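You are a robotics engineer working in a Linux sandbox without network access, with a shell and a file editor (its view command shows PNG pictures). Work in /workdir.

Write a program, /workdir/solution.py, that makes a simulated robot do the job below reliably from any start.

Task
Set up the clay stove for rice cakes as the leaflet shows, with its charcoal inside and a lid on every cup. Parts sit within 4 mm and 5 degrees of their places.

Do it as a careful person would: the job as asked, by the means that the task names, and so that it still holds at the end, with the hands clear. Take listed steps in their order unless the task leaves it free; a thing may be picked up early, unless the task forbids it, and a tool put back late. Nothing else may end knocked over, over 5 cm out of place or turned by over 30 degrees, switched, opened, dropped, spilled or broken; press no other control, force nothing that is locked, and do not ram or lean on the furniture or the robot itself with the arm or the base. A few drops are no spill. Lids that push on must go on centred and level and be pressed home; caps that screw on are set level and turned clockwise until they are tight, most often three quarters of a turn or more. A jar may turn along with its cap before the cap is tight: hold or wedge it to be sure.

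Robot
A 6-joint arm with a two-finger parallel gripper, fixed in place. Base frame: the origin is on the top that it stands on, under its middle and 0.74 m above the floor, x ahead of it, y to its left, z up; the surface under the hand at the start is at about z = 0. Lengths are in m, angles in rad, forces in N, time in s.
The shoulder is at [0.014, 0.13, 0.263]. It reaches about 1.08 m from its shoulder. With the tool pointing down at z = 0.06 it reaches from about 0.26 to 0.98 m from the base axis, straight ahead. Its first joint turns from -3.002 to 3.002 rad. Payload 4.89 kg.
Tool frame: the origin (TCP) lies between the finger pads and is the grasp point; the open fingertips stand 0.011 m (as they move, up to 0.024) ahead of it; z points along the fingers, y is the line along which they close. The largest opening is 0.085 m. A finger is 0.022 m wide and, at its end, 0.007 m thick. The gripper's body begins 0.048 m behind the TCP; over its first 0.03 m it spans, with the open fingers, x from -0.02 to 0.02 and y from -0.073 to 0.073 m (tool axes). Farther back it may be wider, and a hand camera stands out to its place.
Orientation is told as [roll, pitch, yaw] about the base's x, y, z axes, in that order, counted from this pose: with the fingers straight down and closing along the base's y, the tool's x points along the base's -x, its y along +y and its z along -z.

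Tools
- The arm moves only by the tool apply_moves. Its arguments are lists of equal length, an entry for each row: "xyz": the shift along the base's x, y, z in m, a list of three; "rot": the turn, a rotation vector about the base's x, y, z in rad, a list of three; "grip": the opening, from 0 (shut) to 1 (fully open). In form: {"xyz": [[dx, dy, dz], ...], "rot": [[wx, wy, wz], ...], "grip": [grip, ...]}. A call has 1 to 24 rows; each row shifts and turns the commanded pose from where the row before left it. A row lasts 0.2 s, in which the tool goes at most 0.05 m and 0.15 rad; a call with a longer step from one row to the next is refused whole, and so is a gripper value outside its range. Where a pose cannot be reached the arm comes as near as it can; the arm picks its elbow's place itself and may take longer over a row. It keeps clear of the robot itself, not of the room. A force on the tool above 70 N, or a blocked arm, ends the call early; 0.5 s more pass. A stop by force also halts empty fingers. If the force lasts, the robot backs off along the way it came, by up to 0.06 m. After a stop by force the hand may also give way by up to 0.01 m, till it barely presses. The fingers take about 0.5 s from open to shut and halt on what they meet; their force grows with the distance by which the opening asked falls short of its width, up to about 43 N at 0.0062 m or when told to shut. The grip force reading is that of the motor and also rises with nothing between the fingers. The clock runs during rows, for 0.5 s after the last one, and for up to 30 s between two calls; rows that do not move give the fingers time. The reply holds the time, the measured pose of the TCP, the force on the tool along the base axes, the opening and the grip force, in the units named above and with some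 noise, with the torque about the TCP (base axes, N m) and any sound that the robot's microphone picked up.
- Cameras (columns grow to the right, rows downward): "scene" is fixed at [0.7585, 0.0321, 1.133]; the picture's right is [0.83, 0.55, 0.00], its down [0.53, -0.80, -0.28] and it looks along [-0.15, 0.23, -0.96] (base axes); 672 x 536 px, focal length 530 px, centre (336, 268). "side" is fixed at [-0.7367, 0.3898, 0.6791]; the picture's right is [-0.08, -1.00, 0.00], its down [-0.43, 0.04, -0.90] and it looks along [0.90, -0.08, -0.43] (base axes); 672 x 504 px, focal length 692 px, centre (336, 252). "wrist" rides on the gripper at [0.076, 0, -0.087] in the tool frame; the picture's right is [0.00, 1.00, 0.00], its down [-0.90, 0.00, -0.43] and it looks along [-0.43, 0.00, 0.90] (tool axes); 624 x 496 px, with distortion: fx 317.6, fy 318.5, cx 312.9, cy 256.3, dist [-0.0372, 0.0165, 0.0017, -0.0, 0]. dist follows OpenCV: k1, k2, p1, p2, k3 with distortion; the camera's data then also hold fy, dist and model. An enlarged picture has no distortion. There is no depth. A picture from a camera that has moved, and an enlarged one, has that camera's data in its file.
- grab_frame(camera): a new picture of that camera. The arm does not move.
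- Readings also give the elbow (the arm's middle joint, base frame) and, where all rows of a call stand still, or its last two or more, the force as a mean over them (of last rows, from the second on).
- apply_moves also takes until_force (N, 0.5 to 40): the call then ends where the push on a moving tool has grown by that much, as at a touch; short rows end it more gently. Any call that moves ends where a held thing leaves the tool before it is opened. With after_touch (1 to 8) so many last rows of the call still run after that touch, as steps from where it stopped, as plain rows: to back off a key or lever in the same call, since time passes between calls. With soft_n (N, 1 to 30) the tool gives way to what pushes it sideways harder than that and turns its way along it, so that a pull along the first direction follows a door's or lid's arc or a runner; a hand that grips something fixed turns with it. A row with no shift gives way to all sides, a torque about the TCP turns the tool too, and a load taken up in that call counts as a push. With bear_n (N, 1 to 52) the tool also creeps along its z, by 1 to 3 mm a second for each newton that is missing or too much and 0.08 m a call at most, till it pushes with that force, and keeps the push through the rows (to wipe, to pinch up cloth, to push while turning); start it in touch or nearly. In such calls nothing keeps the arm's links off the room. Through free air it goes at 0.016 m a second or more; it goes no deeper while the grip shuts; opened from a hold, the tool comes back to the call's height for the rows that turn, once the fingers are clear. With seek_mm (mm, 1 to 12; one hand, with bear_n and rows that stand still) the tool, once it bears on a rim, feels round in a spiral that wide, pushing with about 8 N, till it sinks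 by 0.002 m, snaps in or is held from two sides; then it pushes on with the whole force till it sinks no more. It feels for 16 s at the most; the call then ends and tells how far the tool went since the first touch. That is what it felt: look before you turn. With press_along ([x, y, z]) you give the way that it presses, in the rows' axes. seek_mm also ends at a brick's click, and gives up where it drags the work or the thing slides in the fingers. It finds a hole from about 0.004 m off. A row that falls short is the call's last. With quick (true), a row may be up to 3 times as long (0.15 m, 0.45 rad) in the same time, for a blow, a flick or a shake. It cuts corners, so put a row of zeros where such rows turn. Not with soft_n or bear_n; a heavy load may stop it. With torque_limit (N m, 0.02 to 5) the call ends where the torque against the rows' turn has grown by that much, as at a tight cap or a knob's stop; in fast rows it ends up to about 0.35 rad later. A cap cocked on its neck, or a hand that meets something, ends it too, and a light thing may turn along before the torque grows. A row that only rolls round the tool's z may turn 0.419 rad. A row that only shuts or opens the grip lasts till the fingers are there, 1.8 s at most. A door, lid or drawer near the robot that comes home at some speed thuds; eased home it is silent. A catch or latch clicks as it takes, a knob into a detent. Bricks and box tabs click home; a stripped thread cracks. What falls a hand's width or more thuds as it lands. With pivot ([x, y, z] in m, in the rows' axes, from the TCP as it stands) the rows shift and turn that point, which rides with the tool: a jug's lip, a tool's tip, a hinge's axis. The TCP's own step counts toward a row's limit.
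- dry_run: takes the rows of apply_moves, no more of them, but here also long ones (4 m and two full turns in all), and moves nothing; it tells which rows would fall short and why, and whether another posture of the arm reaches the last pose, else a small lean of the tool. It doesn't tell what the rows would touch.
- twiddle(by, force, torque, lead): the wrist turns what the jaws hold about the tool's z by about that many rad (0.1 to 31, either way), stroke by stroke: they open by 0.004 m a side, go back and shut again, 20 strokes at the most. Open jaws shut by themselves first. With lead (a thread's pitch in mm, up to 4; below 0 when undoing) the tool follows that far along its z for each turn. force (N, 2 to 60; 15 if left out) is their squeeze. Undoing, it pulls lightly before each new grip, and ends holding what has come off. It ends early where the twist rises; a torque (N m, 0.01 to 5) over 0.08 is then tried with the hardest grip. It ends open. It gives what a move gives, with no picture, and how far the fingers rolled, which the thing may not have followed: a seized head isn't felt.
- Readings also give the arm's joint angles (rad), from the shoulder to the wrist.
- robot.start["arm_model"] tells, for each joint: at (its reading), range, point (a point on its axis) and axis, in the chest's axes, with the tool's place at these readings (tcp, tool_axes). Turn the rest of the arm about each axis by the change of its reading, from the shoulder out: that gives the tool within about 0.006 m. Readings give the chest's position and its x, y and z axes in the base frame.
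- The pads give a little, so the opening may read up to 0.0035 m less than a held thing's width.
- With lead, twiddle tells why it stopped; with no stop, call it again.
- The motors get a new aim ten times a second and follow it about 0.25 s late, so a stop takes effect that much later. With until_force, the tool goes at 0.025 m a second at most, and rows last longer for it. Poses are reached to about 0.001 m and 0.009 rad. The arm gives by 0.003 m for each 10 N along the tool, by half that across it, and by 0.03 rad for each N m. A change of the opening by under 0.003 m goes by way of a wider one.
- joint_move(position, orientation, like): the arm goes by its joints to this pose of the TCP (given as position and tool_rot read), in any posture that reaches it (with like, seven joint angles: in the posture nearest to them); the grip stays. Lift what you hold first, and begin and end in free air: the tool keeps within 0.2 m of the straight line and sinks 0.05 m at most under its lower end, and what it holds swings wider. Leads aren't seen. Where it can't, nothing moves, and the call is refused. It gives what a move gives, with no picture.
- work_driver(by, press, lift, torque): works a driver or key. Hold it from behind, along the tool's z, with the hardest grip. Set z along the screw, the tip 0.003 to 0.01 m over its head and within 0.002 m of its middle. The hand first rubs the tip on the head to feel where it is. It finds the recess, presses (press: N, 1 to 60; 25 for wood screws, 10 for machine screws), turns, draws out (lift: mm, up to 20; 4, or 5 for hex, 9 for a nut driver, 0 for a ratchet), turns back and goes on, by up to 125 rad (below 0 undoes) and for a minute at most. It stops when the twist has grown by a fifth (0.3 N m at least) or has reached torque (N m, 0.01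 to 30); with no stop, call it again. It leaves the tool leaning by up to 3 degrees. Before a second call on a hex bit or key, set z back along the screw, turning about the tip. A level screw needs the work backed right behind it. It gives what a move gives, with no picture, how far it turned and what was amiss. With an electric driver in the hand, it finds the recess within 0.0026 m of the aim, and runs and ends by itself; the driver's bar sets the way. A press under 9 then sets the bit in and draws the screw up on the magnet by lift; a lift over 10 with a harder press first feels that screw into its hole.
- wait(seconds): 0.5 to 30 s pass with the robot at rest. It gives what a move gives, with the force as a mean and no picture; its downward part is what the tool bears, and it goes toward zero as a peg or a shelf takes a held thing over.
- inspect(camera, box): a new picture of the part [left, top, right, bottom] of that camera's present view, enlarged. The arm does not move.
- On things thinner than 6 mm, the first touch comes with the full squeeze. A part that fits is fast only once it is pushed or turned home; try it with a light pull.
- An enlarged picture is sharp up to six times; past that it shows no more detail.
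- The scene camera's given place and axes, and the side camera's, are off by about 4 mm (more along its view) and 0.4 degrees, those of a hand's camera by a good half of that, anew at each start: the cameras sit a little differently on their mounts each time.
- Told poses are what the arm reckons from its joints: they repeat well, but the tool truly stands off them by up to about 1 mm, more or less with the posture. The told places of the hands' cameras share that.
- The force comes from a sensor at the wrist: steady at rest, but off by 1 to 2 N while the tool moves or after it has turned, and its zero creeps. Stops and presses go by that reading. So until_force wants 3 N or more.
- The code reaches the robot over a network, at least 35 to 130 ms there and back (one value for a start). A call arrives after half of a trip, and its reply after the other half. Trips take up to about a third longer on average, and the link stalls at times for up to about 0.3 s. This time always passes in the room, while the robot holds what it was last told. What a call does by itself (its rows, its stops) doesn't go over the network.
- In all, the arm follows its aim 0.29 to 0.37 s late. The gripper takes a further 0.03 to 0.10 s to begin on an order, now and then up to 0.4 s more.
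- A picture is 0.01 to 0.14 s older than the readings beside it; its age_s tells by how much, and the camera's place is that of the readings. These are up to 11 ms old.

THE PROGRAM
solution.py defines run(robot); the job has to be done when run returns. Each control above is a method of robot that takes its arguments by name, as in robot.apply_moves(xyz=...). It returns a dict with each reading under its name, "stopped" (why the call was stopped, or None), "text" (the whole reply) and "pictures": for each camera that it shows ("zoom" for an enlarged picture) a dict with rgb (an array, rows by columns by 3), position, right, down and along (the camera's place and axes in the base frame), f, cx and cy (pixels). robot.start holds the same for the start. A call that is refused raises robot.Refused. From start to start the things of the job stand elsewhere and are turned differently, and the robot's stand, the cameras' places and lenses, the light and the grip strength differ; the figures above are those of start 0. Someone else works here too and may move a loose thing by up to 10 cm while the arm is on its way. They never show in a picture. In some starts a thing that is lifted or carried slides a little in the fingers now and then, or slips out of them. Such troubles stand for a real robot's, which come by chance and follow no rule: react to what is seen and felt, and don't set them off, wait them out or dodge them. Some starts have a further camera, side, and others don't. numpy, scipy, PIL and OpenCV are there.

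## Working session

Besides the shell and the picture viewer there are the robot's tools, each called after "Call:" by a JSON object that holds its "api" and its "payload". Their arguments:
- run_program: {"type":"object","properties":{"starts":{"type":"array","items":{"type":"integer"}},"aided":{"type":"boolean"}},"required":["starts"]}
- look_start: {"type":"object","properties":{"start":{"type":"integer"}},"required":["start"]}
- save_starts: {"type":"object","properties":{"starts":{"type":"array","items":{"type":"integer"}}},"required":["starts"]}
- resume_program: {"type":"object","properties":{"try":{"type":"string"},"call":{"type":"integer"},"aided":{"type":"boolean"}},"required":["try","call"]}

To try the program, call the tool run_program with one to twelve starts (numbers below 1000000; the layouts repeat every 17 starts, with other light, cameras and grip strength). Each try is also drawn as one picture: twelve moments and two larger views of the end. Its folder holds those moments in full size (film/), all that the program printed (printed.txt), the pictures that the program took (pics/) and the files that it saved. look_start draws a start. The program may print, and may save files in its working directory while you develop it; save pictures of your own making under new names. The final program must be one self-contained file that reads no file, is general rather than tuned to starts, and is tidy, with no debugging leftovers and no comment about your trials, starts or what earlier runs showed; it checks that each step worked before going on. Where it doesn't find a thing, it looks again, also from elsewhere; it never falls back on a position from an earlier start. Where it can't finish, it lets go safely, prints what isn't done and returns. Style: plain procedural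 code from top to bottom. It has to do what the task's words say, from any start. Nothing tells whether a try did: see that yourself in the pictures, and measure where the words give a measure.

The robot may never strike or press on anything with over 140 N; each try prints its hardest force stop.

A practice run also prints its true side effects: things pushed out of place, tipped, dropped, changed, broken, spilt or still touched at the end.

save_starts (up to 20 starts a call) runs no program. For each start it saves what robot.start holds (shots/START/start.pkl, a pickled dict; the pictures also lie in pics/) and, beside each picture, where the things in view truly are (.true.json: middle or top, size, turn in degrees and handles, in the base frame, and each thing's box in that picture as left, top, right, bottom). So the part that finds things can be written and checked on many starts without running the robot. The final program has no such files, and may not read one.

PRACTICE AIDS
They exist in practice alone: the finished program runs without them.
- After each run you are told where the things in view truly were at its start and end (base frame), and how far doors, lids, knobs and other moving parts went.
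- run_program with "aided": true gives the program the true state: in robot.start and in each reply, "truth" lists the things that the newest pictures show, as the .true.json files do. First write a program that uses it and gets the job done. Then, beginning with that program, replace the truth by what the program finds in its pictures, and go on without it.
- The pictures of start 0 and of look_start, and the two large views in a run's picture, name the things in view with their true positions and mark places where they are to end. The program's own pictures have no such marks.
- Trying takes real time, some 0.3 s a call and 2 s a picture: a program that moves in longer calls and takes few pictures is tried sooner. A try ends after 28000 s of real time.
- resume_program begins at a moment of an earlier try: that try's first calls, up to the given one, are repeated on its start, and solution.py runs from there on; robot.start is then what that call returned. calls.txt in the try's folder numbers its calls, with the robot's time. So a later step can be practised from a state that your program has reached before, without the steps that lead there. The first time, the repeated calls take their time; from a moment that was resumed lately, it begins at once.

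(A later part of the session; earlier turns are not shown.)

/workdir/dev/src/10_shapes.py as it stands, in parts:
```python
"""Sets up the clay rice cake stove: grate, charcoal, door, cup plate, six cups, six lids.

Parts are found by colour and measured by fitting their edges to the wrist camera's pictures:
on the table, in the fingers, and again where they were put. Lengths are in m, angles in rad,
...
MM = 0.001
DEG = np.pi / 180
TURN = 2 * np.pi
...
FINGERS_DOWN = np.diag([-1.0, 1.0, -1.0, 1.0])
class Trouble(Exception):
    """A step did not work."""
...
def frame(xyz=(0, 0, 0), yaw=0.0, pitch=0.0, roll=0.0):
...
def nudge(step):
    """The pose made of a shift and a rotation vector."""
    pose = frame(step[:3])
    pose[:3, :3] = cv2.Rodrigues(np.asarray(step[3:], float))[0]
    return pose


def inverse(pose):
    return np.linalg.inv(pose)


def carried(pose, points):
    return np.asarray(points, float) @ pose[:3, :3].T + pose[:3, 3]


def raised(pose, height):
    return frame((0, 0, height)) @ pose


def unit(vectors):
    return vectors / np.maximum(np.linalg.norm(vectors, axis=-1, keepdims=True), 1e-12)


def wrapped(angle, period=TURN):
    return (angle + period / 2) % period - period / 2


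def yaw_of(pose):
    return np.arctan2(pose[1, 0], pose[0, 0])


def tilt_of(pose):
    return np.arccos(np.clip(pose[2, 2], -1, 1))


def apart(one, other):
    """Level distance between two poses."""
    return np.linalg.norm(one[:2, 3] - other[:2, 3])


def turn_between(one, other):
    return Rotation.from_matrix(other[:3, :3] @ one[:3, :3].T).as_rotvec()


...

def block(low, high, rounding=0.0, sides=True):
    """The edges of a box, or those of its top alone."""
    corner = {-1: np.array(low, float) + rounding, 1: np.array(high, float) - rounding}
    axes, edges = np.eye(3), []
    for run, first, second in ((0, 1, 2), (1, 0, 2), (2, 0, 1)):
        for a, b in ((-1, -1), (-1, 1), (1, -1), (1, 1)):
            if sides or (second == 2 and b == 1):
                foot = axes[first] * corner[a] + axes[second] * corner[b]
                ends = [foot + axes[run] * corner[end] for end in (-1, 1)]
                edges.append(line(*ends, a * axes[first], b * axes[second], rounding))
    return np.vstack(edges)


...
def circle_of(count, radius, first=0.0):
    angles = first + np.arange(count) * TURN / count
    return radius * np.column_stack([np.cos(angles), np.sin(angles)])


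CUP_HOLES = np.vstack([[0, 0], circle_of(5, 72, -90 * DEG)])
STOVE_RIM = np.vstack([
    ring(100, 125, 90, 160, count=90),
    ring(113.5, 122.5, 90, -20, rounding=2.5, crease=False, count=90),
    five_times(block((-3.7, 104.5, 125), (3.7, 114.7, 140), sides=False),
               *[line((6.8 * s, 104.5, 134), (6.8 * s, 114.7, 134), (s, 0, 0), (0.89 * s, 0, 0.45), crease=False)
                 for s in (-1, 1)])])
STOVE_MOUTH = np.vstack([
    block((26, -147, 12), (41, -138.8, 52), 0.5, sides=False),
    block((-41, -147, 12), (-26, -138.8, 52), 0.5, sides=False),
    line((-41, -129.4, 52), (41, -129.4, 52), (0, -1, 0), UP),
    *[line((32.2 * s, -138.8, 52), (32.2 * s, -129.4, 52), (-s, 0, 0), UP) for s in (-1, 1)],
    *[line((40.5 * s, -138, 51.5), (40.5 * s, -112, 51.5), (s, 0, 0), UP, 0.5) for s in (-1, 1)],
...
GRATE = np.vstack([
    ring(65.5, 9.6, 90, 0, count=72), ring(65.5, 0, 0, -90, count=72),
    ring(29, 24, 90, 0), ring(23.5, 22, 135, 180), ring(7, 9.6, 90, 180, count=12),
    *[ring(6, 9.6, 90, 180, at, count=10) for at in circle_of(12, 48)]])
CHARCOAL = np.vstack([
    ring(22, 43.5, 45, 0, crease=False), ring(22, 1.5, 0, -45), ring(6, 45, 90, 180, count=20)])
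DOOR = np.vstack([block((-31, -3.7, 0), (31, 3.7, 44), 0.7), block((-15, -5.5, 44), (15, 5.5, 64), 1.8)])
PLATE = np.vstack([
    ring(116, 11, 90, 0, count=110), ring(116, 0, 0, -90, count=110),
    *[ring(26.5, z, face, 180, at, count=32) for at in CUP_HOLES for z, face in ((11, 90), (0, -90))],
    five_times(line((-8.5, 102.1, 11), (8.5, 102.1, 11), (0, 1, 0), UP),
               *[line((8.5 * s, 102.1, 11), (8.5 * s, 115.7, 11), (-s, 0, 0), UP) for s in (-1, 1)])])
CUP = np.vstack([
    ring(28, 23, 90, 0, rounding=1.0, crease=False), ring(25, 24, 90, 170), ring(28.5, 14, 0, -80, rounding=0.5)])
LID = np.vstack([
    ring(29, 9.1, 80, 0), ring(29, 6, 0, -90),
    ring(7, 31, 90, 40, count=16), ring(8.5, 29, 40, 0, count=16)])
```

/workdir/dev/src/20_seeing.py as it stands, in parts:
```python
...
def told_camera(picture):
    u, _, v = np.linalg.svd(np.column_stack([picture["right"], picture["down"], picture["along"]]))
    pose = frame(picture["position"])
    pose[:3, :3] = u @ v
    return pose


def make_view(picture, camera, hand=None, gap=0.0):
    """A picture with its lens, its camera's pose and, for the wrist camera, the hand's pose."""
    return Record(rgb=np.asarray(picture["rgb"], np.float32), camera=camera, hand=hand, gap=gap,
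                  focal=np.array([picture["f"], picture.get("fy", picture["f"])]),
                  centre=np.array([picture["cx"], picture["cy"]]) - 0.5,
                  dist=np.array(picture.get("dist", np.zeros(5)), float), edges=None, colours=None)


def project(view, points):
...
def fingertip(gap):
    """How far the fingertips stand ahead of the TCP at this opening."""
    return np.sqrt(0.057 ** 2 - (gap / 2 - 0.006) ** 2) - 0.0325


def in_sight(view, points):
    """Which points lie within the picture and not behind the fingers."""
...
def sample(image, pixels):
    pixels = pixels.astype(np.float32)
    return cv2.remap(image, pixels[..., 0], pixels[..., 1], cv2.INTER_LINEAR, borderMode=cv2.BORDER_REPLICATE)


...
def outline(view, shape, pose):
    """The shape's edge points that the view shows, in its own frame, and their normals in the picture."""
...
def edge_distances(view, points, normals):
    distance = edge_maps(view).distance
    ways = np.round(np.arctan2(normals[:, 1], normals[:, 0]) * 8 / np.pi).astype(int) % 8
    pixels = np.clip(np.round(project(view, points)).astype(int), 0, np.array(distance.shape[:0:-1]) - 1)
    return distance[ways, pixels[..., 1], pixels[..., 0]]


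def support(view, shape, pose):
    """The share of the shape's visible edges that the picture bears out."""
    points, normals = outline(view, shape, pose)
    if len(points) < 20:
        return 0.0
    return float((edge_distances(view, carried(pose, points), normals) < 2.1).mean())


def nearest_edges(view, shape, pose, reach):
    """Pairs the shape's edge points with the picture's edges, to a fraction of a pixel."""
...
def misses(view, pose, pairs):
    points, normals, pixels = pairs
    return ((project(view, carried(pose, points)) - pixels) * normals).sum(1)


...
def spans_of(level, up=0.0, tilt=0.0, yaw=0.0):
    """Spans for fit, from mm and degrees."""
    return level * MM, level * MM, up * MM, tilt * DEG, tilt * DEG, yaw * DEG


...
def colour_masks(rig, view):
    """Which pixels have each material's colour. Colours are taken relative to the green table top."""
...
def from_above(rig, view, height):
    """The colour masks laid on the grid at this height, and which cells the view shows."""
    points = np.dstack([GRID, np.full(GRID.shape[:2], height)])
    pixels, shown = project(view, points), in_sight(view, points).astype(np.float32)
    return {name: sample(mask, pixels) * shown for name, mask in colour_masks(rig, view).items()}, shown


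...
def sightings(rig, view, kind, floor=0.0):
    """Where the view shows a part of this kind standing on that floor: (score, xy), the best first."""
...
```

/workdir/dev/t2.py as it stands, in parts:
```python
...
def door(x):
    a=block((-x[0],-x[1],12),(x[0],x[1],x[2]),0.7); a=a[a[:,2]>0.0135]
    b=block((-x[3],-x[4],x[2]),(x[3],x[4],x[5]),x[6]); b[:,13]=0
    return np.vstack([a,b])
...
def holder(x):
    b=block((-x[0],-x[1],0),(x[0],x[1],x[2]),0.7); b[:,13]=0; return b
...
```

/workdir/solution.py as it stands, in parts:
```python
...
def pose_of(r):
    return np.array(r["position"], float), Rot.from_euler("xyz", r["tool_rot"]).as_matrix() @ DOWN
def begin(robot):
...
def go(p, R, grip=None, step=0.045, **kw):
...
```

```bash
cd /workdir/dev; python3 - <<'EOF'
import re
p='src/10_shapes.py'; s=open(p).read()
s=s.replace('''DOOR = np.vstack([block((-31, -3.7, 0), (31, 3.7, 44), 0.7), block((-15, -5.5, 44), (15, 5.5, 64), 1.8)])
''','''DOOR_LEAF = block((-31.2, -3.75, 0), (31.2, 3.75, 44.5), 0.7)
DOOR = np.vstack([DOOR_LEAF[(abs(DOOR_LEAF[:, 0]) > 16 * MM) | (DOOR_LEAF[:, 2] < 40 * MM)],
                  block((-15, -6, 44.5), (15, 6, 65), 2.0, crease=False)])
DOOR_IN_HOLDER = np.vstack([DOOR[DOOR[:, 2] > 14 * MM], block((-40, -20, -8), (40, 20, 0), 0.7, crease=False)])
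DOOR_IN_SLOT = DOOR[DOOR[:, 2] > 40 * MM]
''')
s=s.replace("def block(low, high, rounding=0.0, sides=True):","def block(low, high, rounding=0.0, sides=True, crease=True):").replace("b * axes[second], rounding))","b * axes[second], rounding, crease))")
s+='''
# Per kind, in mm: its outer radius and height; the width that the fingers hold, between which heights,
# and how wide they open for it; how deep it sinks into its place; how many ways round it fits (0: any).
KINDS = {
    "grate": Record(shape=GRATE, radius=66, height=24, width=58, band=(11, 24), opening=72, sink=8, ways=12),
    "charcoal": Record(shape=CHARCOAL, radius=22, height=45, width=44, band=(20, 44), opening=60, sink=15, ways=0),
    "door": Record(shape=DOOR, radius=32, height=65, width=30, band=(47, 65), opening=44, sink=40, ways=1),
    "plate": Record(shape=PLATE, radius=116, height=11, width=23, band=(1.3, 11), opening=42, sink=15, ways=5),
    "cup": Record(shape=CUP, radius=29, height=24, width=58, band=(15, 24), opening=69, sink=14, ways=0),
    "lid": Record(shape=LID, radius=29, height=31, width=17, band=(15.5, 31), opening=34, sink=6, ways=0),
}
'''
open(p,'w').write(s)
EOF
cat > src/30_moving.py <<'EOF'


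# ---------------------------------------------------------------- the robot and its wrist camera

OPEN = 0.085
STAND = Record(low=np.array([-0.15, -0.21]), high=np.array([0.16, 0.135]), top=0.105)


def hand_of(reading):
    return frame(reading["position"], *reading["tool_rot"][::-1]) @ FINGERS_DOWN


def make_rig(robot):
    """All that the program keeps track of."""
    start = robot.start
    joints = np.array(start["arm_model"]["point"]) + start["chest position"]
    hand = hand_of(start)
    table_tone = np.array([-0.18, 0.24, 4.85])
    return Record(robot=robot, reading=start, aim=hand, opening=OPEN, shoulder=joints[0],
                  mount=inverse(hand) @ told_camera(start["pictures"]["wrist"]), told_offset=np.zeros(3),
                  mount_error=np.zeros(6), camera_stops=[], table_tone={True: table_tone, False: table_tone},
                  table=None, leaflet=None, stove=None, holder=None, parts=[], load=None, held=None)


def wrist_view(rig, picture):
    camera = frame(-rig.told_offset) @ told_camera(picture)
    return make_view(picture, camera @ nudge(rig.mount_error), camera @ inverse(rig.mount),
                     rig.reading["finger_gap"])


def look(rig):
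    picture = rig.robot.grab_frame(camera="wrist")["pictures"]["wrist"]
    rig.camera_stops.append((hand_of(rig.reading), told_camera(picture)))
    return wrist_view(rig, picture)


def enlarged(rig, point, radius):
    """An enlarged wrist picture of what lies within the radius of the point."""
    whole = make_view(rig.robot.start["pictures"]["wrist"], hand_of(rig.reading) @ rig.mount)
    size = np.array(whole.rgb.shape[1::-1])
    depth = max(carried(inverse(whole.camera), point)[2], 0.05)
    half = np.minimum(radius * whole.focal[0] / depth * size / size[1], size / 2)
    middle = np.clip(project(whole, point), half, size - half)
    box = [int(v) for v in np.append(middle - half, middle + half)]
    picture = rig.robot.inspect(camera="wrist", box=box)["pictures"]["zoom"]
    rig.camera_stops.append((hand_of(rig.reading), told_camera(picture)))
    return picture


def look_at(rig, point, radius):
    return wrist_view(rig, enlarged(rig, point, radius))


# ---------------------------------------------------------------- keeping clear

def bearing(rig, point):
    """The point's distance from the arm's first axis, and its direction."""
    x, y = np.asarray(point)[:2] - rig.shoulder[:2]
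    return np.hypot(x, y), np.arctan2(y, x)


def hand_angles(rig, hand):
    """The hand's yaw, within half a turn of the arm's direction, its pitch and its roll."""
    yaw, pitch, roll = Rotation.from_matrix((hand @ FINGERS_DOWN)[:3, :3]).as_euler("ZYX")
    direction = bearing(rig, hand[:3, 3])[1]
    return np.array([direction + wrapped(yaw - direction), pitch, roll])


def hand_balls(hand, gap):
    """The fingers, links, body and camera as balls: rows of x, y, z and radius."""
    half, tip = gap / 2 / MM, fingertip(gap) / MM
    quarter = [(x, half + y, tip - back, 0) for x in (0, 11) for y, back in ((0, 0), (7.5, 0), (14, 8), (14, 30))]
    quarter += [(14, half + 2, tip - 36, 0), (14, half + 31, tip - 39, 0), (20, half + 16, tip - 60, 0),
                (20, 0, -48, 0), (14, half / 2 + 52, -62, 0), (14, 68, -85, 0), (52, 20, -72, 0), (52, 20, -115, 0)]
    balls = [(a * x, b * y, z, r) for x, y, z, r in quarter for a in (-1, 1) for b in (-1, 1)]
    balls += [(x, y, z, 0) for x, z in ((86, -75), (96, -96), (63, -88)) for y in (-14, 14)]
    balls += [(0, 0, z, 42) for z in (-120, -160, -200)]
    balls = np.array(balls) * MM
    return np.column_stack([carried(hand, balls[:, :3]), balls[:, 3]])


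def arm_balls(rig, hand):
    """The wrist and forearm as balls, or None where the arm does not reach this pose with ease."""
    wrist = carried(hand, (0, 0, -0.242))
    distance, direction = bearing(rig, wrist)
    if distance < 0.29:
        return None
    swing = direction - np.arcsin(0.134 / distance)
    across = np.array([-np.sin(swing), np.cos(swing), 0])
    knuckle = wrist - 0.1 * unit(np.cross(hand[:3, 2], across))
    end = knuckle - 0.134 * across
    stretch = np.linalg.norm(end - rig.shoulder)
    if stretch > 0.804 or abs(wrapped(hand_angles(rig, hand)[0] - swing)) > 2.6:
        return None
    along = (end - rig.shoulder) / stretch
    bend = np.arccos((0.425 ** 2 + stretch ** 2 - 0.392 ** 2) / (2 * 0.425 * stretch))
    elbow = rig.shoulder + 0.425 * (np.cos(bend) * along + np.sin(bend) * np.cross(along, across))
    joints = [(*p, 0.06) for p in (wrist, knuckle, (knuckle + end) / 2, end, elbow)]
    return np.array(joints + [(*p, 0.045) for p in np.linspace(elbow, end, 9)])


def obstacles(rig, but=None):
    """What stands on the table, as upright tubes: rows of x, y, inner radius, outer radius and top."""
    tubes = []

    def add(pose, x, y, inner, outer, top):
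        place = carried(pose, np.array([x, y, top]) * MM)
        tubes.append((*place[:2], inner * MM, outer * MM, place[2] + outer * MM * np.sin(tilt_of(pose))))

    if rig.stove is not None:
        for inner, top in ((92, 126), (84, 110), (76, 94), (68, 78), (0, 50)):
            add(rig.stove, 0, 0, inner, 116, top)
        for x, y in circle_of(5, 110, 90 * DEG):
            add(rig.stove, x, y, 0, 8, 140)
        for x in (-22, 22):
            add(rig.stove, x, -125, 0, 29, 52)
    if rig.holder is not None:
        for x in (-20, 20):
            add(rig.holder, x, 0, 0, 28, 12)
    for part in rig.parts:
        if part is but or part is rig.load:
            continue
        if part.kind == "lid":
            add(part.pose, 0, 0, 0, 29, 13)
        add(part.pose, 0, 0, 0, 9 if part.kind == "lid" else KINDS[part.kind].radius, KINDS[part.kind].height)
    return np.array(tubes).reshape(-1, 5)


def surroundings(rig, balls, tubes):
    """For each ball and each obstacle: how far beside it the ball is, and how far above its top."""
    level = np.linalg.norm(balls[:, None, :2] - tubes[:, :2], axis=2)
    beside = [np.maximum(level - tubes[:, 3], tubes[:, 2] - level),
              np.maximum(STAND.low - balls[:, :2], balls[:, :2] - STAND.high).max(1)]
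    above = [balls[:, 2:3] - tubes[:, 4], balls[:, 2] - STAND.top]
    if rig.leaflet is not None:
        x, y, z = carried(inverse(rig.leaflet), balls[:, :3]).T
        beside.append(np.maximum(abs(x) - 0.213, -y))
        above.append(z - np.clip(1.7 * y + balls[:, 3], 0, 0.26))
    return np.column_stack(beside) - balls[:, 3:], np.column_stack(above) - balls[:, 3:]


def clearance(rig, balls, tubes):
    return np.maximum(*surroundings(rig, balls, tubes)).min()


def part_balls(part, pose):
    """The outline of a part's foot."""
    kind = KINDS[part.kind]
    points = carried(pose, np.vstack([kind.shape[::4, :3], np.zeros(3)]))
    return np.column_stack([points[:, :2], np.full(len(points), points[:, 2].min()), np.zeros(len(points))])


def safe_height(rig, hand, tubes):
    """The lowest height of the TCP at which the hand and its load pass over everything here."""
    balls = hand_balls(hand, max(rig.opening, rig.reading["finger_gap"]))
    if rig.load:
        balls = np.vstack([balls, part_balls(rig.load, hand @ rig.held)])
    beside, above = surroundings(rig, balls, tubes)
    return hand[2, 3] + 0.016 - min(above[beside < 0.02].min(initial=1), balls[:, 2].min())


# ---------------------------------------------------------------- moving

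def send(rig, poses, **options):
    """Moves through the poses, a row for each. Tells why the arm stopped early, if it did."""
    for first in range(0, len(poses), 24):
        batch = [rig.aim] + poses[first:first + 24]
        rows = list(zip(batch, batch[1:]))
        rig.reading = rig.robot.apply_moves(xyz=[(b[:3, 3] - a[:3, 3]).tolist() for a, b in rows],
                                            rot=[turn_between(a, b).tolist() for a, b in rows],
                                            grip=[float(rig.opening / OPEN)] * len(rows), **options)
        hand, rig.aim = hand_of(rig.reading), batch[-1].copy()
        if rig.reading["stopped"] or np.linalg.norm(hand[:3, 3] - rig.aim[:3, 3]) > 0.008:
            rig.aim = hand
            return rig.reading["stopped"] or "the arm fell short"
    return None


def eased(rig, course, length, angle):
    """Rows along course(share), starting and ending gently."""
    count = int(np.ceil(1.5 * max(length / (0.036 if rig.load else 0.046), angle / 0.135))) + 1
    shares = np.arange(1, count + 1) / count
    return [course(share) for share in shares * shares * (3 - 2 * shares)]


def straight(rig, start, goal):
    shift, turn = goal[:3, 3] - start[:3, 3], turn_between(start, goal)

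    def course(share):
        pose = nudge(np.append(start[:3, 3] + share * shift, share * turn))
        pose[:3, :3] = pose[:3, :3] @ start[:3, :3]
        return pose

    return eased(rig, course, np.linalg.norm(shift), np.linalg.norm(turn))


def run_legs(rig, legs):
    """Moves through free air, in as few calls as end between legs."""
    batches = [[]]
    for leg in legs:
        if batches[-1] and len(batches[-1]) + len(leg) > 24:
            batches.append([])
        batches[-1] += leg
    for batch in batches:
        reason = send(rig, batch)
        if reason:
            raise Trouble(reason)
    hand = hand_of(rig.reading)
    drift = nudge(0.3 * np.append(hand[:3, 3] - rig.aim[:3, 3], turn_between(rig.aim, hand)))
    rig.aim[:3, 3] += drift[:3, 3]
    rig.aim[:3, :3] = drift[:3, :3] @ rig.aim[:3, :3]


def move(rig, *goals):
    run_legs(rig, [straight(rig, a, b) for a, b in zip((rig.aim,) + goals, goals)])


def travel(rig, goal, opening=None):
    """Goes up, round the base and over whatever is in the way, and down to the goal."""
    if opening is not None:
        rig.opening = opening
    ends = np.array([[*bearing(rig, hand[:3, 3]), hand[2, 3], *hand_angles(rig, hand)] for hand in (rig.aim, goal)])

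    def pose_at(share, height=None):
        distance, direction, z, *angles = ends[0] + share * (ends[1] - ends[0])
        x, y = rig.shoulder[:2] + distance * np.array([np.cos(direction), np.sin(direction)])
        return frame((x, y, z if height is None else height), *angles) @ FINGERS_DOWN

    shares, tubes = np.linspace(0, 1, 41), obstacles(rig)
    heights = np.array([max(safe_height(rig, pose_at(s), tubes), pose_at(s)[2, 3]) for s in shares])
    stride = 2 * apart(rig.aim, goal) * abs(shares[:, None] - shares)
    heights = (heights - stride).max(1)
    for _ in range(300):
        heights[1:-1] = np.maximum(heights[1:-1], (heights[:-2] + heights[2:]) / 2)
    poses = [pose_at(s, z) for s, z in zip(shares, heights)]
    efforts = np.cumsum([0] + [max(np.linalg.norm(b[:3, 3] - a[:3, 3]), np.linalg.norm(turn_between(a, b)) / 2.9,
                                   1e-9) for a, b in zip(poses, poses[1:])])

    def course(share):
        share = np.interp(share * efforts[-1], efforts, shares)
        return pose_at(share, np.interp(share, shares, heights))

    legs = [eased(rig, course, efforts[-1], 0)]
    if heights[0] > ends[0, 2] + MM:
        legs.insert(0, straight(rig, rig.aim, poses[0]))
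    if heights[-1] > ends[1, 2] + 0.1 * MM:
        legs.append(straight(rig, poses[-1], goal))
    run_legs(rig, legs)


def lower(rig, depth, force, slow=0.0):
    """Goes straight down, the last stretch slowly, till the depth or a touch. Tells if it touched."""
    slow = min(slow, depth)
    depths = np.append(np.linspace(0, depth - slow, 1 + int(np.ceil((depth - slow) / 0.003)))[1:],
                       np.linspace(depth - slow, depth, 1 + int(np.ceil(slow / 0.0012)))[1:])
    return send(rig, [raised(rig.aim, -d) for d in depths], until_force=force) is not None


def set_fingers(rig, opening):
    rig.opening = opening
    send(rig, [rig.aim] * 2)
    return rig.reading["finger_gap"]


def in_reach(rig, *hands):
    """Asks the robot whether it gets to these poses, one after another, coming from free air."""
    distance, direction = bearing(rig, hands[0][:3, 3])
    shift = np.clip(distance, 0.4, 0.7) - distance
    near = frame((shift * np.cos(direction), shift * np.sin(direction), 0.08)) @ hands[0]
    distance, direction = np.mean([bearing(rig, hand[:3, 3]) for hand in (rig.aim, near)], 0)
    x, y = rig.shoulder[:2] + np.clip(distance, 0.45, 0.65) * np.array([np.cos(direction), np.sin(direction)])
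    midway = frame((x, y, 0.25), *(hand_angles(rig, rig.aim) + hand_angles(rig, near)) / 2) @ FINGERS_DOWN
    poses = [rig.aim, midway, near, *hands]
    rows = list(zip(poses, poses[1:]))
    return "would fall short" not in rig.robot.dry_run(
        xyz=[(b[:3, 3] - a[:3, 3]).tolist() for a, b in rows], rot=[turn_between(a, b).tolist() for a, b in rows],
        grip=[float(rig.opening / OPEN)] * len(rows))["text"]


def choose(rig, options, gap, rise, but=None):
    """Of (cost, hand) options, the cheapest that keeps clear and is in reach, also when raised by rise."""
    tubes, rated = obstacles(rig, but), []
    for cost, hand in sorted(options, key=lambda option: option[0]):
        if len(rated) >= 12 and cost > sorted(r[0] for r in rated)[11]:
            break
        arm = arm_balls(rig, hand)
        if arm is None or arm_balls(rig, raised(hand, rise)) is None:
            continue
        balls = hand_balls(hand, gap)
        room = min(clearance(rig, balls, tubes), clearance(rig, arm, tubes), balls[-9:, 2].min())
        if room > MM:
            rated.append((cost + (max(0, 0.014 - room) / 0.007) ** 2, hand))
    for _, hand in sorted(rated, key=lambda option: option[0])[:12]:
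        if in_reach(rig, raised(hand, rise), hand):
            return hand
    raise Trouble("no clear pose of the hand is in reach")


def hover(rig, point, height, yaw=None):
    """Brings the wrist camera to look at the point, with the TCP about that high above it."""
    yaw = bearing(rig, point)[1] if yaw is None else yaw
    options = [(abs(turn) / 60 + abs(lean) / 20,
                frame(point, yaw + turn * DEG, lean * DEG) @ frame((0.01, 0, height)) @ FINGERS_DOWN)
               for turn in range(-180, 180, 30) for lean in (0, 12, -12, 24, -24, 36, -36)]
    options += [(cost + 1, raised(hand, 0.08)) for cost, hand in options]
    travel(rig, choose(rig, options, OPEN, 0.01), OPEN)
EOF
cat > src/40_finding.py <<'EOF'


# ---------------------------------------------------------------- finding the things

COUNTS = {"stove": 1, "plate": 1, "grate": 1, "cup": 6, "lid": 6, "charcoal": 1, "door": 1}
HOLDER_FLOOR = 0.008


def find_table(rig):
    picture = rig.robot.start["pictures"]["scene"]
    green = from_above(rig, make_view(picture, told_camera(picture)), 0)[0]["table"] > 0.5
    green = cv2.morphologyEx(green.astype(np.uint8), cv2.MORPH_OPEN, np.ones((9, 9), np.uint8))
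    if not green.any():
        raise Trouble("the table top is not to be seen")
    rig.table = cv2.convexHull(GRID[green > 0].astype(np.float32))


def inside_table(rig, xy):
    return cv2.pointPolygonTest(rig.table, (float(xy[0]), float(xy[1])), True)


def sweep(rig, stagger=0.0):
    """Yields wrist views from high above all of the table that the arm reaches."""
    for distance, step, lean in ((0.36, 32, 12), (0.7, -16, 0)):
        for direction in (np.arange(-6, 7) + stagger) * step * DEG:
            xy = rig.shoulder[:2] + distance * np.array([np.cos(direction), np.sin(direction)])
            if abs(direction) < 2.4 and inside_table(rig, xy) > 0.1:
                travel(rig, frame((*xy, 0.34), direction, lean * DEG) @ FINGERS_DOWN, OPEN)
                yield look(rig)


def list_things(rig, views):
    """The best sightings of each kind in all the views, as many as the set has."""
    found, taken = {}, []
    for kind, count in COUNTS.items():
        found[kind] = []
        seen = [sighting for view in views for sighting in sightings(rig, view, kind)]
        for score, xy in sorted(seen, key=lambda sighting: -sighting[0]):
            if score > 0.4 and len(found[kind]) < count and all(np.linalg.norm(xy - at) > r for at, r in taken):
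                found[kind].append(xy)
                taken.append((xy, (LOOKS[kind].around[0] + 10) * MM))
    return found


def mouth_yaw(rig, views, xy):
    """The stove's yaw, roughly: where its mouth is, every view shows clay."""
    mouth = np.array([(x, y, 50) for x in (-36, -18, 0, 18, 36) for y in (-125, -142)]) * MM
    yaws = np.arange(-180, 180) * DEG
    points = np.array([carried(frame((*xy, 0), yaw), mouth) for yaw in yaws])
    shown = np.array([in_sight(view, points) for view in views])
    clay = np.array([sample(sum(colour_masks(rig, view)[name] for name in ("clay", "brown")).clip(0, 1),
                            project(view, points)) for view in views])
    return yaws[((clay * shown).sum((0, 2)) / (shown.sum((0, 2)) + 1)).argmax()]


def find_leaflet(rig, views):
    """The middle of the leaflet's lower edge, with y pointing to its back; None if it is not seen."""
    layers = [from_above(rig, view, 0)[0] for view in views]
    green = np.max([layer["table"] for layer in layers], 0) > 0.5
    covered = (np.max([layer["paper"] for layer in layers], 0) > 0.5) & ~green
    table = cv2.fillConvexPoly(np.zeros(green.shape, np.uint8), ((rig.table - GRID[0, 0]) / CELL).astype(np.int32), 1)
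    covered = covered * cv2.erode(table, np.ones((21, 21), np.uint8))
    count, labels, stats, _ = cv2.connectedComponentsWithStats(
        cv2.morphologyEx(covered, cv2.MORPH_CLOSE, np.ones((3, 3), np.uint8)))
    if count < 2 or stats[1:, 4].max() * CELL ** 2 < 0.02:
        return None
    cells = GRID[labels == 1 + stats[1:, 4].argmax()]
    corners = cv2.boxPoints(cv2.minAreaRect(cells.astype(np.float32))).astype(float)
    along = unit(max(np.diff(corners[:3], axis=0), key=np.linalg.norm))
    back = np.array([-along[1], along[0]])
    if back @ (cells.mean(0) - rig.stove[:2, 3]) < 0:
        along, back = -along, -back
    front = (cells @ back).min()
    ends = np.percentile(cells[cells @ back < front + 0.025] @ along, (1, 99))
    return frame((*(ends.mean() * along + front * back), 0), np.arctan2(along[1], along[0]))


def survey(rig):
    """Looks over the table, from other places again if something is missing."""
    find_table(rig)
    move(rig, raised(rig.aim, max(0.0, 0.34 - rig.aim[2, 3])))
    views = []
    for stagger in (0.3, 0.8, 0.05):
        views += list(sweep(rig, stagger))
        found = list_things(rig, views)
        if all(len(found[kind]) == count for kind, count in COUNTS.items()):
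            break
    if not found["stove"] or not found["plate"]:
        raise Trouble("the stove or the cup plate is not to be found")
    rig.stove = frame((*found["stove"][0], 0), mouth_yaw(rig, views, found["stove"][0]))
    rig.leaflet = find_leaflet(rig, views)
    rig.parts = [Record(kind=kind, pose=frame((*xy, HOLDER_FLOOR if kind == "door" else 0)), measured=False,
                        placed=False) for kind in KINDS for xy in found[kind]]


def update_places(rig, view, kinds):
    """Follows loose parts that the view shows somewhere else than they were."""
    for kind in kinds:
        loose = [part for part in rig.parts if part.kind == kind and not part.placed and part is not rig.load]
        if not loose:
            continue
        seen = sightings(rig, view, kind)
        missing = [part for part in loose if all(np.linalg.norm(xy - part.pose[:2, 3]) > 0.012 for _, xy in seen)]
        for score, xy in seen:
            place = frame((*xy, HOLDER_FLOOR if kind == "door" else 0))
            known = [part.pose for part in rig.parts if not any(part is other for other in missing)]
            if kind != "door" and rig.holder is not None:
                known.append(rig.holder)
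            if missing and score > 0.5 and all(apart(place, pose) > 0.035 for pose in known):
                missing.sort(key=lambda part: apart(part.pose, place))
                if apart(missing[0].pose, place) < 0.15:
                    missing[0].pose, missing[0].measured = place, False
                    missing.pop(0)


def measure(rig, part):
    """Fits the resting part in a close view. Tells whether it is there."""
    kind = KINDS[part.kind]
    view = look_at(rig, carried(part.pose, (0, 0, kind.height * MM / 2)), (max(kind.radius, kind.height) + 18) * MM)
    shape, ways = (DOOR_IN_HOLDER, 2) if part.kind == "door" else (kind.shape, kind.ways)
    guesses = [part.pose]
    if ways and not part.measured:
        count = int(np.ceil(12 / ways))
        guesses = [frame(part.pose[:3, 3], yaw_of(rig.stove) + ((k + 0.5) / count - 0.5) * TURN / ways)
                   for k in range(count)]
    pose, backing = best_fit(view, shape, guesses, spans_of(14, yaw=16 if ways else 0))
    part.measured = backing > 0.55
    if part.measured:
        part.pose = pose
        if part.kind == "door":
            rig.holder = pose
    return part.measured


def search(rig, part):
    """Looks for a part that is not where it was thought to be: from above that place, then everywhere."""
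    def views():
        for turn in (0, 1.2):
            hover(rig, part.pose[:3, 3], 0.3 - part.pose[2, 3], bearing(rig, part.pose[:3, 3])[1] + turn)
            yield look(rig)
        yield from sweep(rig, 0.3)

    for view in views():
        update_places(rig, view, KINDS)
        others = [other.pose for other in rig.parts if other is not part]
        for _, xy in sightings(rig, view, part.kind):
            place = frame((*xy, HOLDER_FLOOR if part.kind == "door" else 0))
            if all(apart(place, pose) > 0.035 for pose in others):
                part.pose, part.measured = place, False
                hover(rig, place[:3, 3], look_height(part))
                if measure(rig, part):
                    return
    raise Trouble(f"the {part.kind} is not to be found")


def look_height(part):
    kind = KINDS[part.kind]
    return (kind.height + max(60, 1.7 * kind.radius)) * MM


def locate(rig, part):
    """Goes over the part and measures it."""
    hover(rig, part.pose[:3, 3], look_height(part))
    update_places(rig, look(rig), KINDS)
    if not measure(rig, part):
        search(rig, part)


def calibrate(rig):
    """Finds how the wrist camera sits on the hand, from views of the cup plate from several sides."""
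    plate = next(part for part in rig.parts if part.kind == "plate")
    for _ in range(3):
        locate(rig, plate)
        middle, pictures = plate.pose[:3, 3], []
        for turn, ahead, height in ((-1.5, 0.03, 0.1), (-0.4, 0.04, 0.24), (0.6, -0.03, 0.09), (1.6, 0.02, 0.17)):
            hand = frame(middle, bearing(rig, middle)[1] + turn) @ frame((ahead, 0, height)) @ FINGERS_DOWN
            travel(rig, raised(hand, max(0, safe_height(rig, hand, obstacles(rig)) - height)))
            pictures.append(enlarged(rig, middle, 0.125))
        hands, cameras = (np.array(poses) for poses in zip(*rig.camera_stops))
        terms = np.vstack([np.hstack([hand[:3, :3], np.eye(3)[:, :2]]) for hand in hands])
        solved = np.linalg.lstsq(terms, (cameras - hands)[:, :3, 3].ravel(), rcond=None)[0]
        turn = Rotation.from_matrix(hands[:, :3, :3].transpose(0, 2, 1) @ cameras[:, :3, :3]).mean()
        rig.mount, rig.told_offset = nudge(np.append(solved[:3], turn.as_rotvec())), np.append(solved[3:], 0)
        rig.mount_error = np.zeros(6)
        views = [wrist_view(rig, picture) for picture in pictures]
        poses = [fit(view, PLATE, plate.pose, spans_of(10, 8, 1.5, 2))[0] for view in views]
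        pairs = [nearest_edges(view, PLATE, pose, 2) for view, pose in zip(views, poses)]

        def all_misses(values):
            for view in views:
                view.camera = view.hand @ rig.mount @ nudge(values[:6])
            pose = plate.pose @ frame((*values[6:8], 0), values[8])
            return np.concatenate([misses(view, pose, found) for view, found in zip(views, pairs)] + [100 * values])

        values = least_squares(all_misses, np.zeros(9), x_scale=MM).x
        values = least_squares(all_misses, values, loss="cauchy", f_scale=0.5, x_scale=MM).x
        all_misses(values)
        pose = plate.pose @ frame((*values[6:8], 0), values[8])
        if min(support(view, PLATE, pose) for view in views) > 0.7:
            rig.mount_error, plate.pose = values[:6], pose
            return
    raise Trouble("the wrist camera's views do not agree")


def measure_stove(rig):
    """Fits the rim and its lugs, from two sides."""
    found = []
    for turn in (-0.9, 0.9):
        top = carried(rig.stove, (0, 0, 0.125))
        hover(rig, top, 0.17, bearing(rig, top)[1] + turn)
        view = look_at(rig, top, 0.145)
        guesses = [rig.stove @ frame(yaw=yaw * DEG) for yaw in ((0,) if found else (-24, -12, 0, 12, 24))]
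        pose, backing = best_fit(view, STOVE_RIM, guesses, spans_of(16, yaw=7))
        if backing < 0.55:
            raise Trouble("the stove's rim is not where it was")
        rig.stove = pose
        found.append(pose)
    rig.stove = frame(np.mean(found, 0)[:3, 3], yaw_of(np.mean(found, 0)))


def measure_mouth(rig):
    """The stove's pose as its mouth tells it, seen from where the hand will bring the door."""
    slot = carried(rig.stove, (0, -0.134, 0.052))
    travel(rig, rig.stove @ frame((0, -0.15, 0.15), 90 * DEG) @ FINGERS_DOWN, OPEN)
    pose, backing = fit(look_at(rig, slot, 0.055), STOVE_MOUTH, rig.stove, spans_of(4, yaw=2),
                        frame(slot, yaw_of(rig.stove)))
    if backing < 0.55:
        raise Trouble("the stove's mouth is not where it was")
    return pose
EOF
cat > src/50_steps.py <<'EOF'


# ---------------------------------------------------------------- taking and putting

LOOK_RISE = 0.055


def grasp_pose(part, turn, lean, aside=0.0):
    """The hand on the part: turned about the part's axis, and leaning about the line between the pads."""
    kind = KINDS[part.kind]
    tips = kind.band[0] * MM + 0.01 * abs(np.sin(lean))
    middle = (tips + kind.band[1] * MM) / 2
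    back = fingertip(kind.width * MM) - (middle - tips) / np.cos(lean)
    return part.pose @ frame(yaw=turn) @ frame((0, aside, middle), pitch=lean) @ frame((0, 0, back)) @ FINGERS_DOWN


def plan_grasp(rig, part):
    leans = (0, 6, -6, 12, -12, 17, -17, 22, -22, 27, -27, 32, -32, 37, -37, 44)
    if part.kind == "plate":
        grips = [(turn, 0, 0.036 if turn % 72 else -0.036) for turn in range(0, 360, 36)]
    elif part.kind == "door":
        grips = [(90, -7, 0)]
    else:
        grips = [(turn, lean, 0) for turn in range(0, 360, 10) for lean in leans]
    direction, options = bearing(rig, part.pose[:3, 3])[1], []
    for turn, lean, aside in grips:
        hand = grasp_pose(part, turn * DEG, lean * DEG, aside)
        options.append((abs(lean) / 12 + abs(wrapped(yaw_of(hand @ FINGERS_DOWN) - direction)) / 2, hand))
    return choose(rig, options, KINDS[part.kind].opening * MM, LOOK_RISE + 0.01, but=part)


def holding(rig):
    return rig.load is not None and abs(rig.reading["finger_gap"] / MM + 1 - KINDS[rig.load.kind].width) < 4.5


def take(rig, part):
    """Looks at the part from just above it till it is where it was expected, then grips it."""
    kind = KINDS[part.kind]
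    for _ in range(6):
        if kind.ways and not part.measured:
            locate(rig, part)
        grasp, expected = plan_grasp(rig, part), part.pose
        travel(rig, raised(grasp, LOOK_RISE), kind.opening * MM)
        update_places(rig, look(rig), [name for name in KINDS if name != part.kind or not kind.ways])
        if not measure(rig, part):
            search(rig, part)
        elif apart(part.pose, expected) < 0.006 and np.linalg.norm(turn_between(expected, part.pose)) < 0.1:
            break
    else:
        raise Trouble(f"the {part.kind} does not keep still")
    grasp = part.pose @ inverse(expected) @ grasp
    depth = (kind.height - kind.band[0] + 8) * MM
    move(rig, raised(grasp, depth))
    if lower(rig, depth, 5, slow=0.003) and rig.aim[2, 3] > grasp[2, 3] + 0.002:
        part.measured = False
        raise Trouble(f"the fingers met something on their way to the {part.kind}")
    set_fingers(rig, 0.0)
    rig.load, rig.held = part, inverse(hand_of(rig.reading)) @ part.pose
    if not holding(rig):
        raise Trouble(f"the fingers missed the {part.kind}")


def leave_stand(rig):
    """Draws the load out from under the edge of the robot's stand before it is lifted high."""
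    pose = rig.aim @ rig.held
    away = pose[:2, 3] - np.clip(pose[:2, 3], STAND.low, STAND.high)
    lacking = KINDS[rig.load.kind].radius * MM + 0.025 - np.linalg.norm(away)
    if lacking > 0:
        shift = frame((*(lacking * unit(away)), 0))
        tubes = obstacles(rig)
        near = np.linalg.norm(tubes[:, :2] - (shift @ pose)[:2, 3], axis=1) - tubes[:, 3]
        lifted = raised(rig.aim, 0.007 + tubes[near < KINDS[rig.load.kind].radius * MM + 0.006, 4].max(initial=0.003))
        move(rig, lifted, shift @ lifted)


def check_load(rig):
    """Measures how the load sits in the fingers now."""
    kind = KINDS[rig.load.kind]
    if not holding(rig):
        raise Trouble(f"the {rig.load.kind} has slipped out")
    view = look_at(rig, carried(rig.aim @ rig.held, (0, 0, kind.height * MM / 2)),
                   (max(kind.radius, kind.height / 2) + 14) * MM)
    pads = view.hand @ frame((0, 0, fingertip(view.gap) - (kind.band[1] - kind.band[0]) * MM / 2))
    pose, backing = fit(view, kind.shape, view.hand @ rig.held,
                        (6 * MM, 2 * MM, 6 * MM, 3 * DEG, 10 * DEG, 3 * DEG), pads)
    if backing < 0.45:
        raise Trouble(f"the {rig.load.kind} does not sit in the fingers as it did")
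    rig.held = inverse(view.hand) @ pose


def hand_for(rig, target, yaw):
    """The hand's pose that holds the load on the target, with the hand's yaw as near to this one as may be."""
    ways = KINDS[rig.load.kind].ways
    turn = wrapped(yaw - yaw_of(target @ inverse(rig.held) @ FINGERS_DOWN))
    if ways:
        turn -= wrapped(turn, TURN / ways)
    return target @ frame(yaw=turn) @ inverse(rig.held)


def let_go(rig):
    part = rig.load
    part.pose = hand_of(rig.reading) @ rig.held
    set_fingers(rig, KINDS[part.kind].opening * MM)
    rig.load = None
    move(rig, raised(rig.aim, LOOK_RISE))


def put(rig, target, sink):
    """Carries the load over the target, lowers it till it rests there and lets go."""
    kind = KINDS[rig.load.kind]
    yaw, depth = hand_angles(rig, rig.aim)[0], sink + 0.008
    hands = [hand_for(rig, target, yaw + turn) for turn in np.arange(kind.ways or 36) * TURN / (kind.ways or 36)]
    hand = choose(rig, [(abs(hand_angles(rig, hand)[0] - yaw) / 2, hand) for hand in hands],
                  kind.opening * MM, depth + LOOK_RISE)
    yaw = hand_angles(rig, hand)[0]
    travel(rig, raised(hand, depth + 0.01))
    for x, y in ((0, 0), (0, 0), (0, 1), (0, -1), (1, 0), (-1, 0)):
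        check_load(rig)
        hand = hand_for(rig, target @ frame((1.2 * x * MM, 1.2 * y * MM, 0)), yaw)
        move(rig, raised(hand, depth))
        lower(rig, depth + 0.003, 4, slow=0.006)
        if rig.reading["position"][2] < hand[2, 3] + 0.003:
            let_go(rig)
            return
        move(rig, raised(hand, depth + 0.004))
    raise Trouble(f"the {rig.load.kind} does not go down into its place")


def free_spot(rig, part):
    """A clear place on the table near the hand, where the hand can stand upright."""
    tubes, here, rated = obstacles(rig), rig.aim[:2, 3], []
    for xy in GRID[::7, ::7].reshape(-1, 2):
        radius = KINDS[part.kind].radius * MM
        if 0.32 < bearing(rig, xy)[0] < 0.85 and inside_table(rig, xy) > radius + 0.05:
            room = clearance(rig, np.array([[*xy, 0, radius]]), tubes)
            rated.append((np.linalg.norm(xy - here) + 30 * max(0, 0.03 - room), *xy))
    return frame((*min(rated)[1:], 0))


def park(rig):
    """Sets the load down on the table; the door goes back into its holder."""
    if rig.load.kind == "door":
        put(rig, rig.holder, 0.012)
    else:
        put(rig, free_spot(rig, rig.load) @ frame(yaw=yaw_of(rig.aim @ rig.held)), 0.002)


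def seated(rig, part, target):
    """Measures the part where it was put and tells whether it sits in its place."""
    kind = KINDS[part.kind]
    view = look_at(rig, carried(target, (0, 0, kind.height * MM * 0.7)), (kind.radius + 16) * MM)
    pose, backing = fit(view, DOOR_IN_SLOT if part.kind == "door" else kind.shape, target,
                        spans_of(5, 4, 2 if part.kind == "door" else 6, 6 if kind.ways else 0))
    part.pose, part.measured = (pose, True) if backing > 0.5 else (target, False)
    twist = abs(wrapped(yaw_of(pose) - yaw_of(target))) if kind.ways else 0
    return part.measured and np.linalg.norm(pose[:3, 3] - target[:3, 3]) < 0.003 and max(tilt_of(pose), twist) < 3.5 * DEG


def recover(rig):
    """After a mishap: frees the hand, setting down what it still holds."""
    if rig.load and holding(rig):
        park(rig)
    elif rig.load:
        rig.load.pose, rig.load.measured = frame((*(rig.aim @ rig.held)[:2, 3], 0)), False
        set_fingers(rig, KINDS[rig.load.kind].opening * MM)
        rig.load = None
    move(rig, raised(rig.aim, 0.03))


def install(rig, part, target):
    """Brings the part to its place, again if it does not sit there."""
    for _ in range(6):
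        try:
            take(rig, part)
            leave_stand(rig)
            if part.kind == "grate" and tilt_of(rig.aim @ FINGERS_DOWN) > 19 * DEG:
                park(rig)
                continue
            put(rig, target, KINDS[part.kind].sink * MM)
            part.placed = seated(rig, part, target)
            if part.placed:
                return
            print(f"The {part.kind} does not sit right yet.")
        except Trouble as trouble:
            print(f"Trying the {part.kind} again: {trouble}")
            recover(rig)
    raise Trouble(f"the {part.kind} could not be put in its place")


# ---------------------------------------------------------------- the job

def next_part(rig, kind):
    loose = [part for part in rig.parts if part.kind == kind and not part.placed]
    if not loose:
        raise Trouble(f"a {kind} is not to be found")
    return min(loose, key=lambda part: bearing(rig, part.pose[:3, 3])[0])


def level(pose, height):
    return frame((*pose[:2, 3], height), yaw_of(pose))


def run(robot):
    rig = make_rig(robot)
    survey(rig)
    calibrate(rig)
    measure_stove(rig)
    grate, plate = next_part(rig, "grate"), next_part(rig, "plate")
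    install(rig, grate, level(rig.stove, 0.050))
    install(rig, next_part(rig, "charcoal"), level(grate.pose, grate.pose[2, 3] + 0.0096))
    install(rig, next_part(rig, "door"), measure_mouth(rig) @ frame((0, -0.1342, 0.013)))
    install(rig, plate, level(rig.stove, 0.125))
    cups = []
    for hole in CUP_HOLES * MM:
        cups.append(next_part(rig, "cup"))
        install(rig, cups[-1], level(plate.pose @ frame((*hole, 0)), 0.122))
    for cup in cups:
        install(rig, next_part(rig, "lid"), level(cup.pose, 0.140))
    move(rig, raised(rig.aim, 0.1))
EOF
cat > tail.py <<'EOF'


# ======================= development logging (not part of the program)
import pickle as _pk, traceback as _tb, sys as _sys, os as _os
_N=[0]; _RIG=[None]; _FITS=[]; _CALLS=[0]
def _d(p): return f"{np.round(p[:3,3]*1000,1).tolist()} yaw {yaw_of(p)/DEG:.1f} tilt {tilt_of(p)/DEG:.1f}"
def _h(p): return f"{np.round(p[:3,3]*1000,1).tolist()} ypr {np.round(Rotation.from_matrix((p@FINGERS_DOWN)[:3,:3]).as_euler('ZYX')/DEG,1).tolist()}"
_LOG=open("log.txt","w")
_print=print
def _log(*a): _print(f"[{_CALLS[0]} {_RIG[0].reading['clock'] if _RIG[0] else 0}]",*a,file=_LOG,flush=True)
def print(*a): _print(*a); _log("PRINT",*a)
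def _overlay(view,shape,pose,txt):
    im=(255*(view.rgb[:,:,::-1]/255)**0.75).astype(np.uint8).copy()
    pts,n=outline(view,shape,pose)
    if len(pts):
        P=carried(pose,pts); d=edge_distances(view,P,n)
        for u,k in zip(project(view,P),d): cv2.circle(im,(int(round(u[0]*8)),int(round(u[1]*8))),12,(255,255,0) if k<2.1 else (255,0,255),-1,cv2.LINE_AA,3)
    cv2.putText(im,txt,(3,490),0,0.7,(0,255,255),2); return im
def _name(shape): return next((k for k,v in globals().items() if v is shape and k.isupper()),"?")
def _report(view,shape,guess,pose,s,who):
    nm=_name(shape)
    _log(f"  fit {who} {nm} s={s:.2f} {_d(pose)} d={np.round((pose-guess)[:3,3]*1000,1).tolist()}")
    _N[0]+=1
    cv2.imwrite(f"f{_CALLS[0]:03d}_{who}_{nm}.jpg",_overlay(view,shape,pose,f"{_CALLS[0]} {who} {s:.2f}"),[1,80])
_fit=fit
def fit(view,shape,guess,*a,**k):
    pose,s=_fit(view,shape,guess,*a,**k); who=_sys._getframe(1).f_code.co_name
    if who[0]!="<" and who!="best_fit": _report(view,shape,guess,pose,s,who)
    return pose,s
_best=best_fit
def best_fit(view,shape,guesses,*a,**k):
    pose,s=_best(view,shape,guesses,*a,**k); _report(view,shape,guesses[0],pose,s,_sys._getframe(1).f_code.co_name.strip("<>")); return pose,s
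def _wrap(name,after):
    f=globals()[name]
    def g(*a,**k):
        r=f(*a,**k); after(r,*a,**k); return r
    globals()[name]=g
def _rd(rig): r=rig.reading; return f"F{r['ft_force']} T{r['ft_torque']} gap {r['finger_gap']} ff {r['finger_force']}"
_wrap("make_rig",lambda r,*a:_RIG.__setitem__(0,r))
_wrap("survey",lambda r,rig:(_log("stove",_d(rig.stove),"leaflet",rig.leaflet is not None and _d(rig.leaflet)),_log([(p.kind,*np.round(p.pose[:2,3]*1000).astype(int).tolist()) for p in rig.parts])))
_wrap("calibrate",lambda r,rig:_log("calib",np.round(rig.mount[:3,3]*1000,2),np.round(rig.told_offset*1000,2),np.round(rig.mount_error*1000,2)))
_wrap("take",lambda r,rig,part,*a:_log("TOOK",part.kind,_h(rig.aim),_rd(rig)))
_wrap("check_load",lambda r,rig:_log("  held",_d(FINGERS_DOWN@rig.held),_rd(rig)))
_wrap("lower",lambda r,rig,*a,**k:_log("  lower",r,_h(hand_of(rig.reading)),"load at "+_d(hand_of(rig.reading)@rig.held) if rig.load else "",_rd(rig)))
_wrap("seated",lambda r,rig,part,t,*a:_log("SEATED" if r else "NOT SEATED",part.kind,_d(inverse(t)@part.pose)))
class _Proxy:
    def __init__(s,r): s._r=r; s.start=r.start; s.Refused=r.Refused; s.calls=[]
    def __getattr__(s,n):
        f=getattr(s._r,n)
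        def g(**k):
            r=f(**k); _CALLS[0]+=1
            s.calls.append((n,k,{a:({c:{x:y for x,y in p.items() if x!="rgb"} for c,p in b.items()} if a=="pictures" else b) for a,b in r.items()}))
            if r.get("stopped") and "as much as was asked" not in r["stopped"] or "sound" in r["text"] or "heard" in r["text"]: _log("!!",n,r["text"].replace("\n"," | "))
            return r
        return g
_run=run
def run(robot):
    p=_Proxy(robot)
    try: _run(p)
    except Exception: print(_tb.format_exc())
    _pk.dump(p.calls,open("calls.pkl","wb")); _pk.dump(robot.start,open("start.pkl","wb"))
EOF
cat > build.sh <<'EOF'
#!/bin/bash
cd /workdir/dev; cat src/*.py > ../solution.py; [ "$1" = final ] || cat tail.py ${1:+$1} >> ../solution.py; python3 -m py_compile ../solution.py && wc -l ../solution.py; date
EOF
chmod +x build.sh; ./build.sh
```

```text
1247 ../solution.py
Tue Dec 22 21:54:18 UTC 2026
```

Call:
{"api": "run_program", "payload": {"starts": [0]}}

```text
start 0: the program ran to its end; ended at 77 s after 45 calls; force stops 0; side effects: none; picture: runs/007_start0/film.png
truly, at the start (base frame, m): clay stove middle [0.528, 0.338, 0.07], turned 2.0 degrees; fire grate middle [0.149, 0.197, 0.012], turned 8.0 degrees; charcoal briquette middle [0.27, 0.203, 0.023], turned -5.0 degrees; cup plate middle [0.212, 0.415, 0.006], turned 4.0 degrees; clay cup middle [0.641, 0.066, 0.012], turned -3.0 degrees; clay lid middle [0.711, 0.376, 0.016], turned -5.0 degrees; clay cup middle [0.75, 0.114, 0.012], turned 13.0 degrees; clay lid middle [0.81, 0.375, 0.016], turned 25.0 degrees; clay cup middle [0.907, 0.161, 0.012], turned 47.0 degrees; clay lid middle [0.9, 0.375, 0.016], turned 50.0 degrees; clay cup middle [0.712, 0.271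, 0.012], turned 111.0 degrees; clay lid middle [0.707, 0.46, 0.016], turned 79.0 degrees; clay cup middle [0.806, 0.205, 0.012], turned 150.0 degrees; clay lid middle [0.807, 0.467, 0.016], turned 98.0 degrees; clay cup middle [0.897, 0.288, 0.012], turned 179.0 degrees; clay lid middle [0.867, 0.56, 0.016], turned 136.0 degrees
truly, at the end (base frame, m): clay stove middle [0.528, 0.338, 0.07], turned 2.0 degrees; fire grate middle [0.149, 0.197, 0.012], turned 8.0 degrees; charcoal briquette middle [0.27, 0.203, 0.023], turned -5.0 degrees; cup plate middle [0.212, 0.415, 0.006], turned 4.0 degrees; clay cup middle [0.641, 0.066, 0.012], turned -3.0 degrees; clay lid middle [0.711, 0.376, 0.016], turned -5.0 degrees; clay cup middle [0.75, 0.114, 0.012], turned 13.0 degrees; clay lid middle [0.81, 0.375, 0.016], turned 25.0 degrees; clay cup middle [0.907, 0.161, 0.012], turned 47.0 degrees; clay lid middle [0.9, 0.375, 0.016], turned 50.0 degrees; clay cup middle [0.712, 0.271, 0.012], turned 111.0 degrees; clay lid middle [0.707, 0.46, 0.016], turned 79.0 degrees; clay cup middle [0.806, 0.205, 0.012], turned 150.0 degrees; clay lid middle [0.807, 0.467, 0.016], turned 98.0 degrees; clay cup middle [0.897, 0.288, 0.012], turned 179.0 degrees; clay lid middle [0.867, 0.56, 0.016], turned 136.0 degrees
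Traceback (most recent call last):
  File "solution.py", line 1245, in run
    try: _run(p)
         ~~~~^^^
  File "solution.py", line 1172, in run
    survey(rig)
    ~~~~~~^^^^^
  File "solution.py", line 1222, in g
    r=f(*a,**k); after(r,*a,**k); return r
  File "solution.py", line 827, in survey
    raise Trouble("the stove or the cup plate is not to be found")
<run_path>.Trouble: the stove or the cup plate is not to be found
```

```bash
cd /workdir; R=$(ls -d runs/* | tail -1); head -c 9000 $R/log.txt
```

```text
[45 76.6] PRINT Traceback (most recent call last):
  File "solution.py", line 1245, in run
    try: _run(p)
         ~~~~^^^
  File "solution.py", line 1172, in run
    survey(rig)
    ~~~~~~^^^^^
  File "solution.py", line 1222, in g
    r=f(*a,**k); after(r,*a,**k); return r
  File "solution.py", line 827, in survey
    raise Trouble("the stove or the cup plate is not to be found")
<run_path>.Trouble: the stove or the cup plate is not to be found
```

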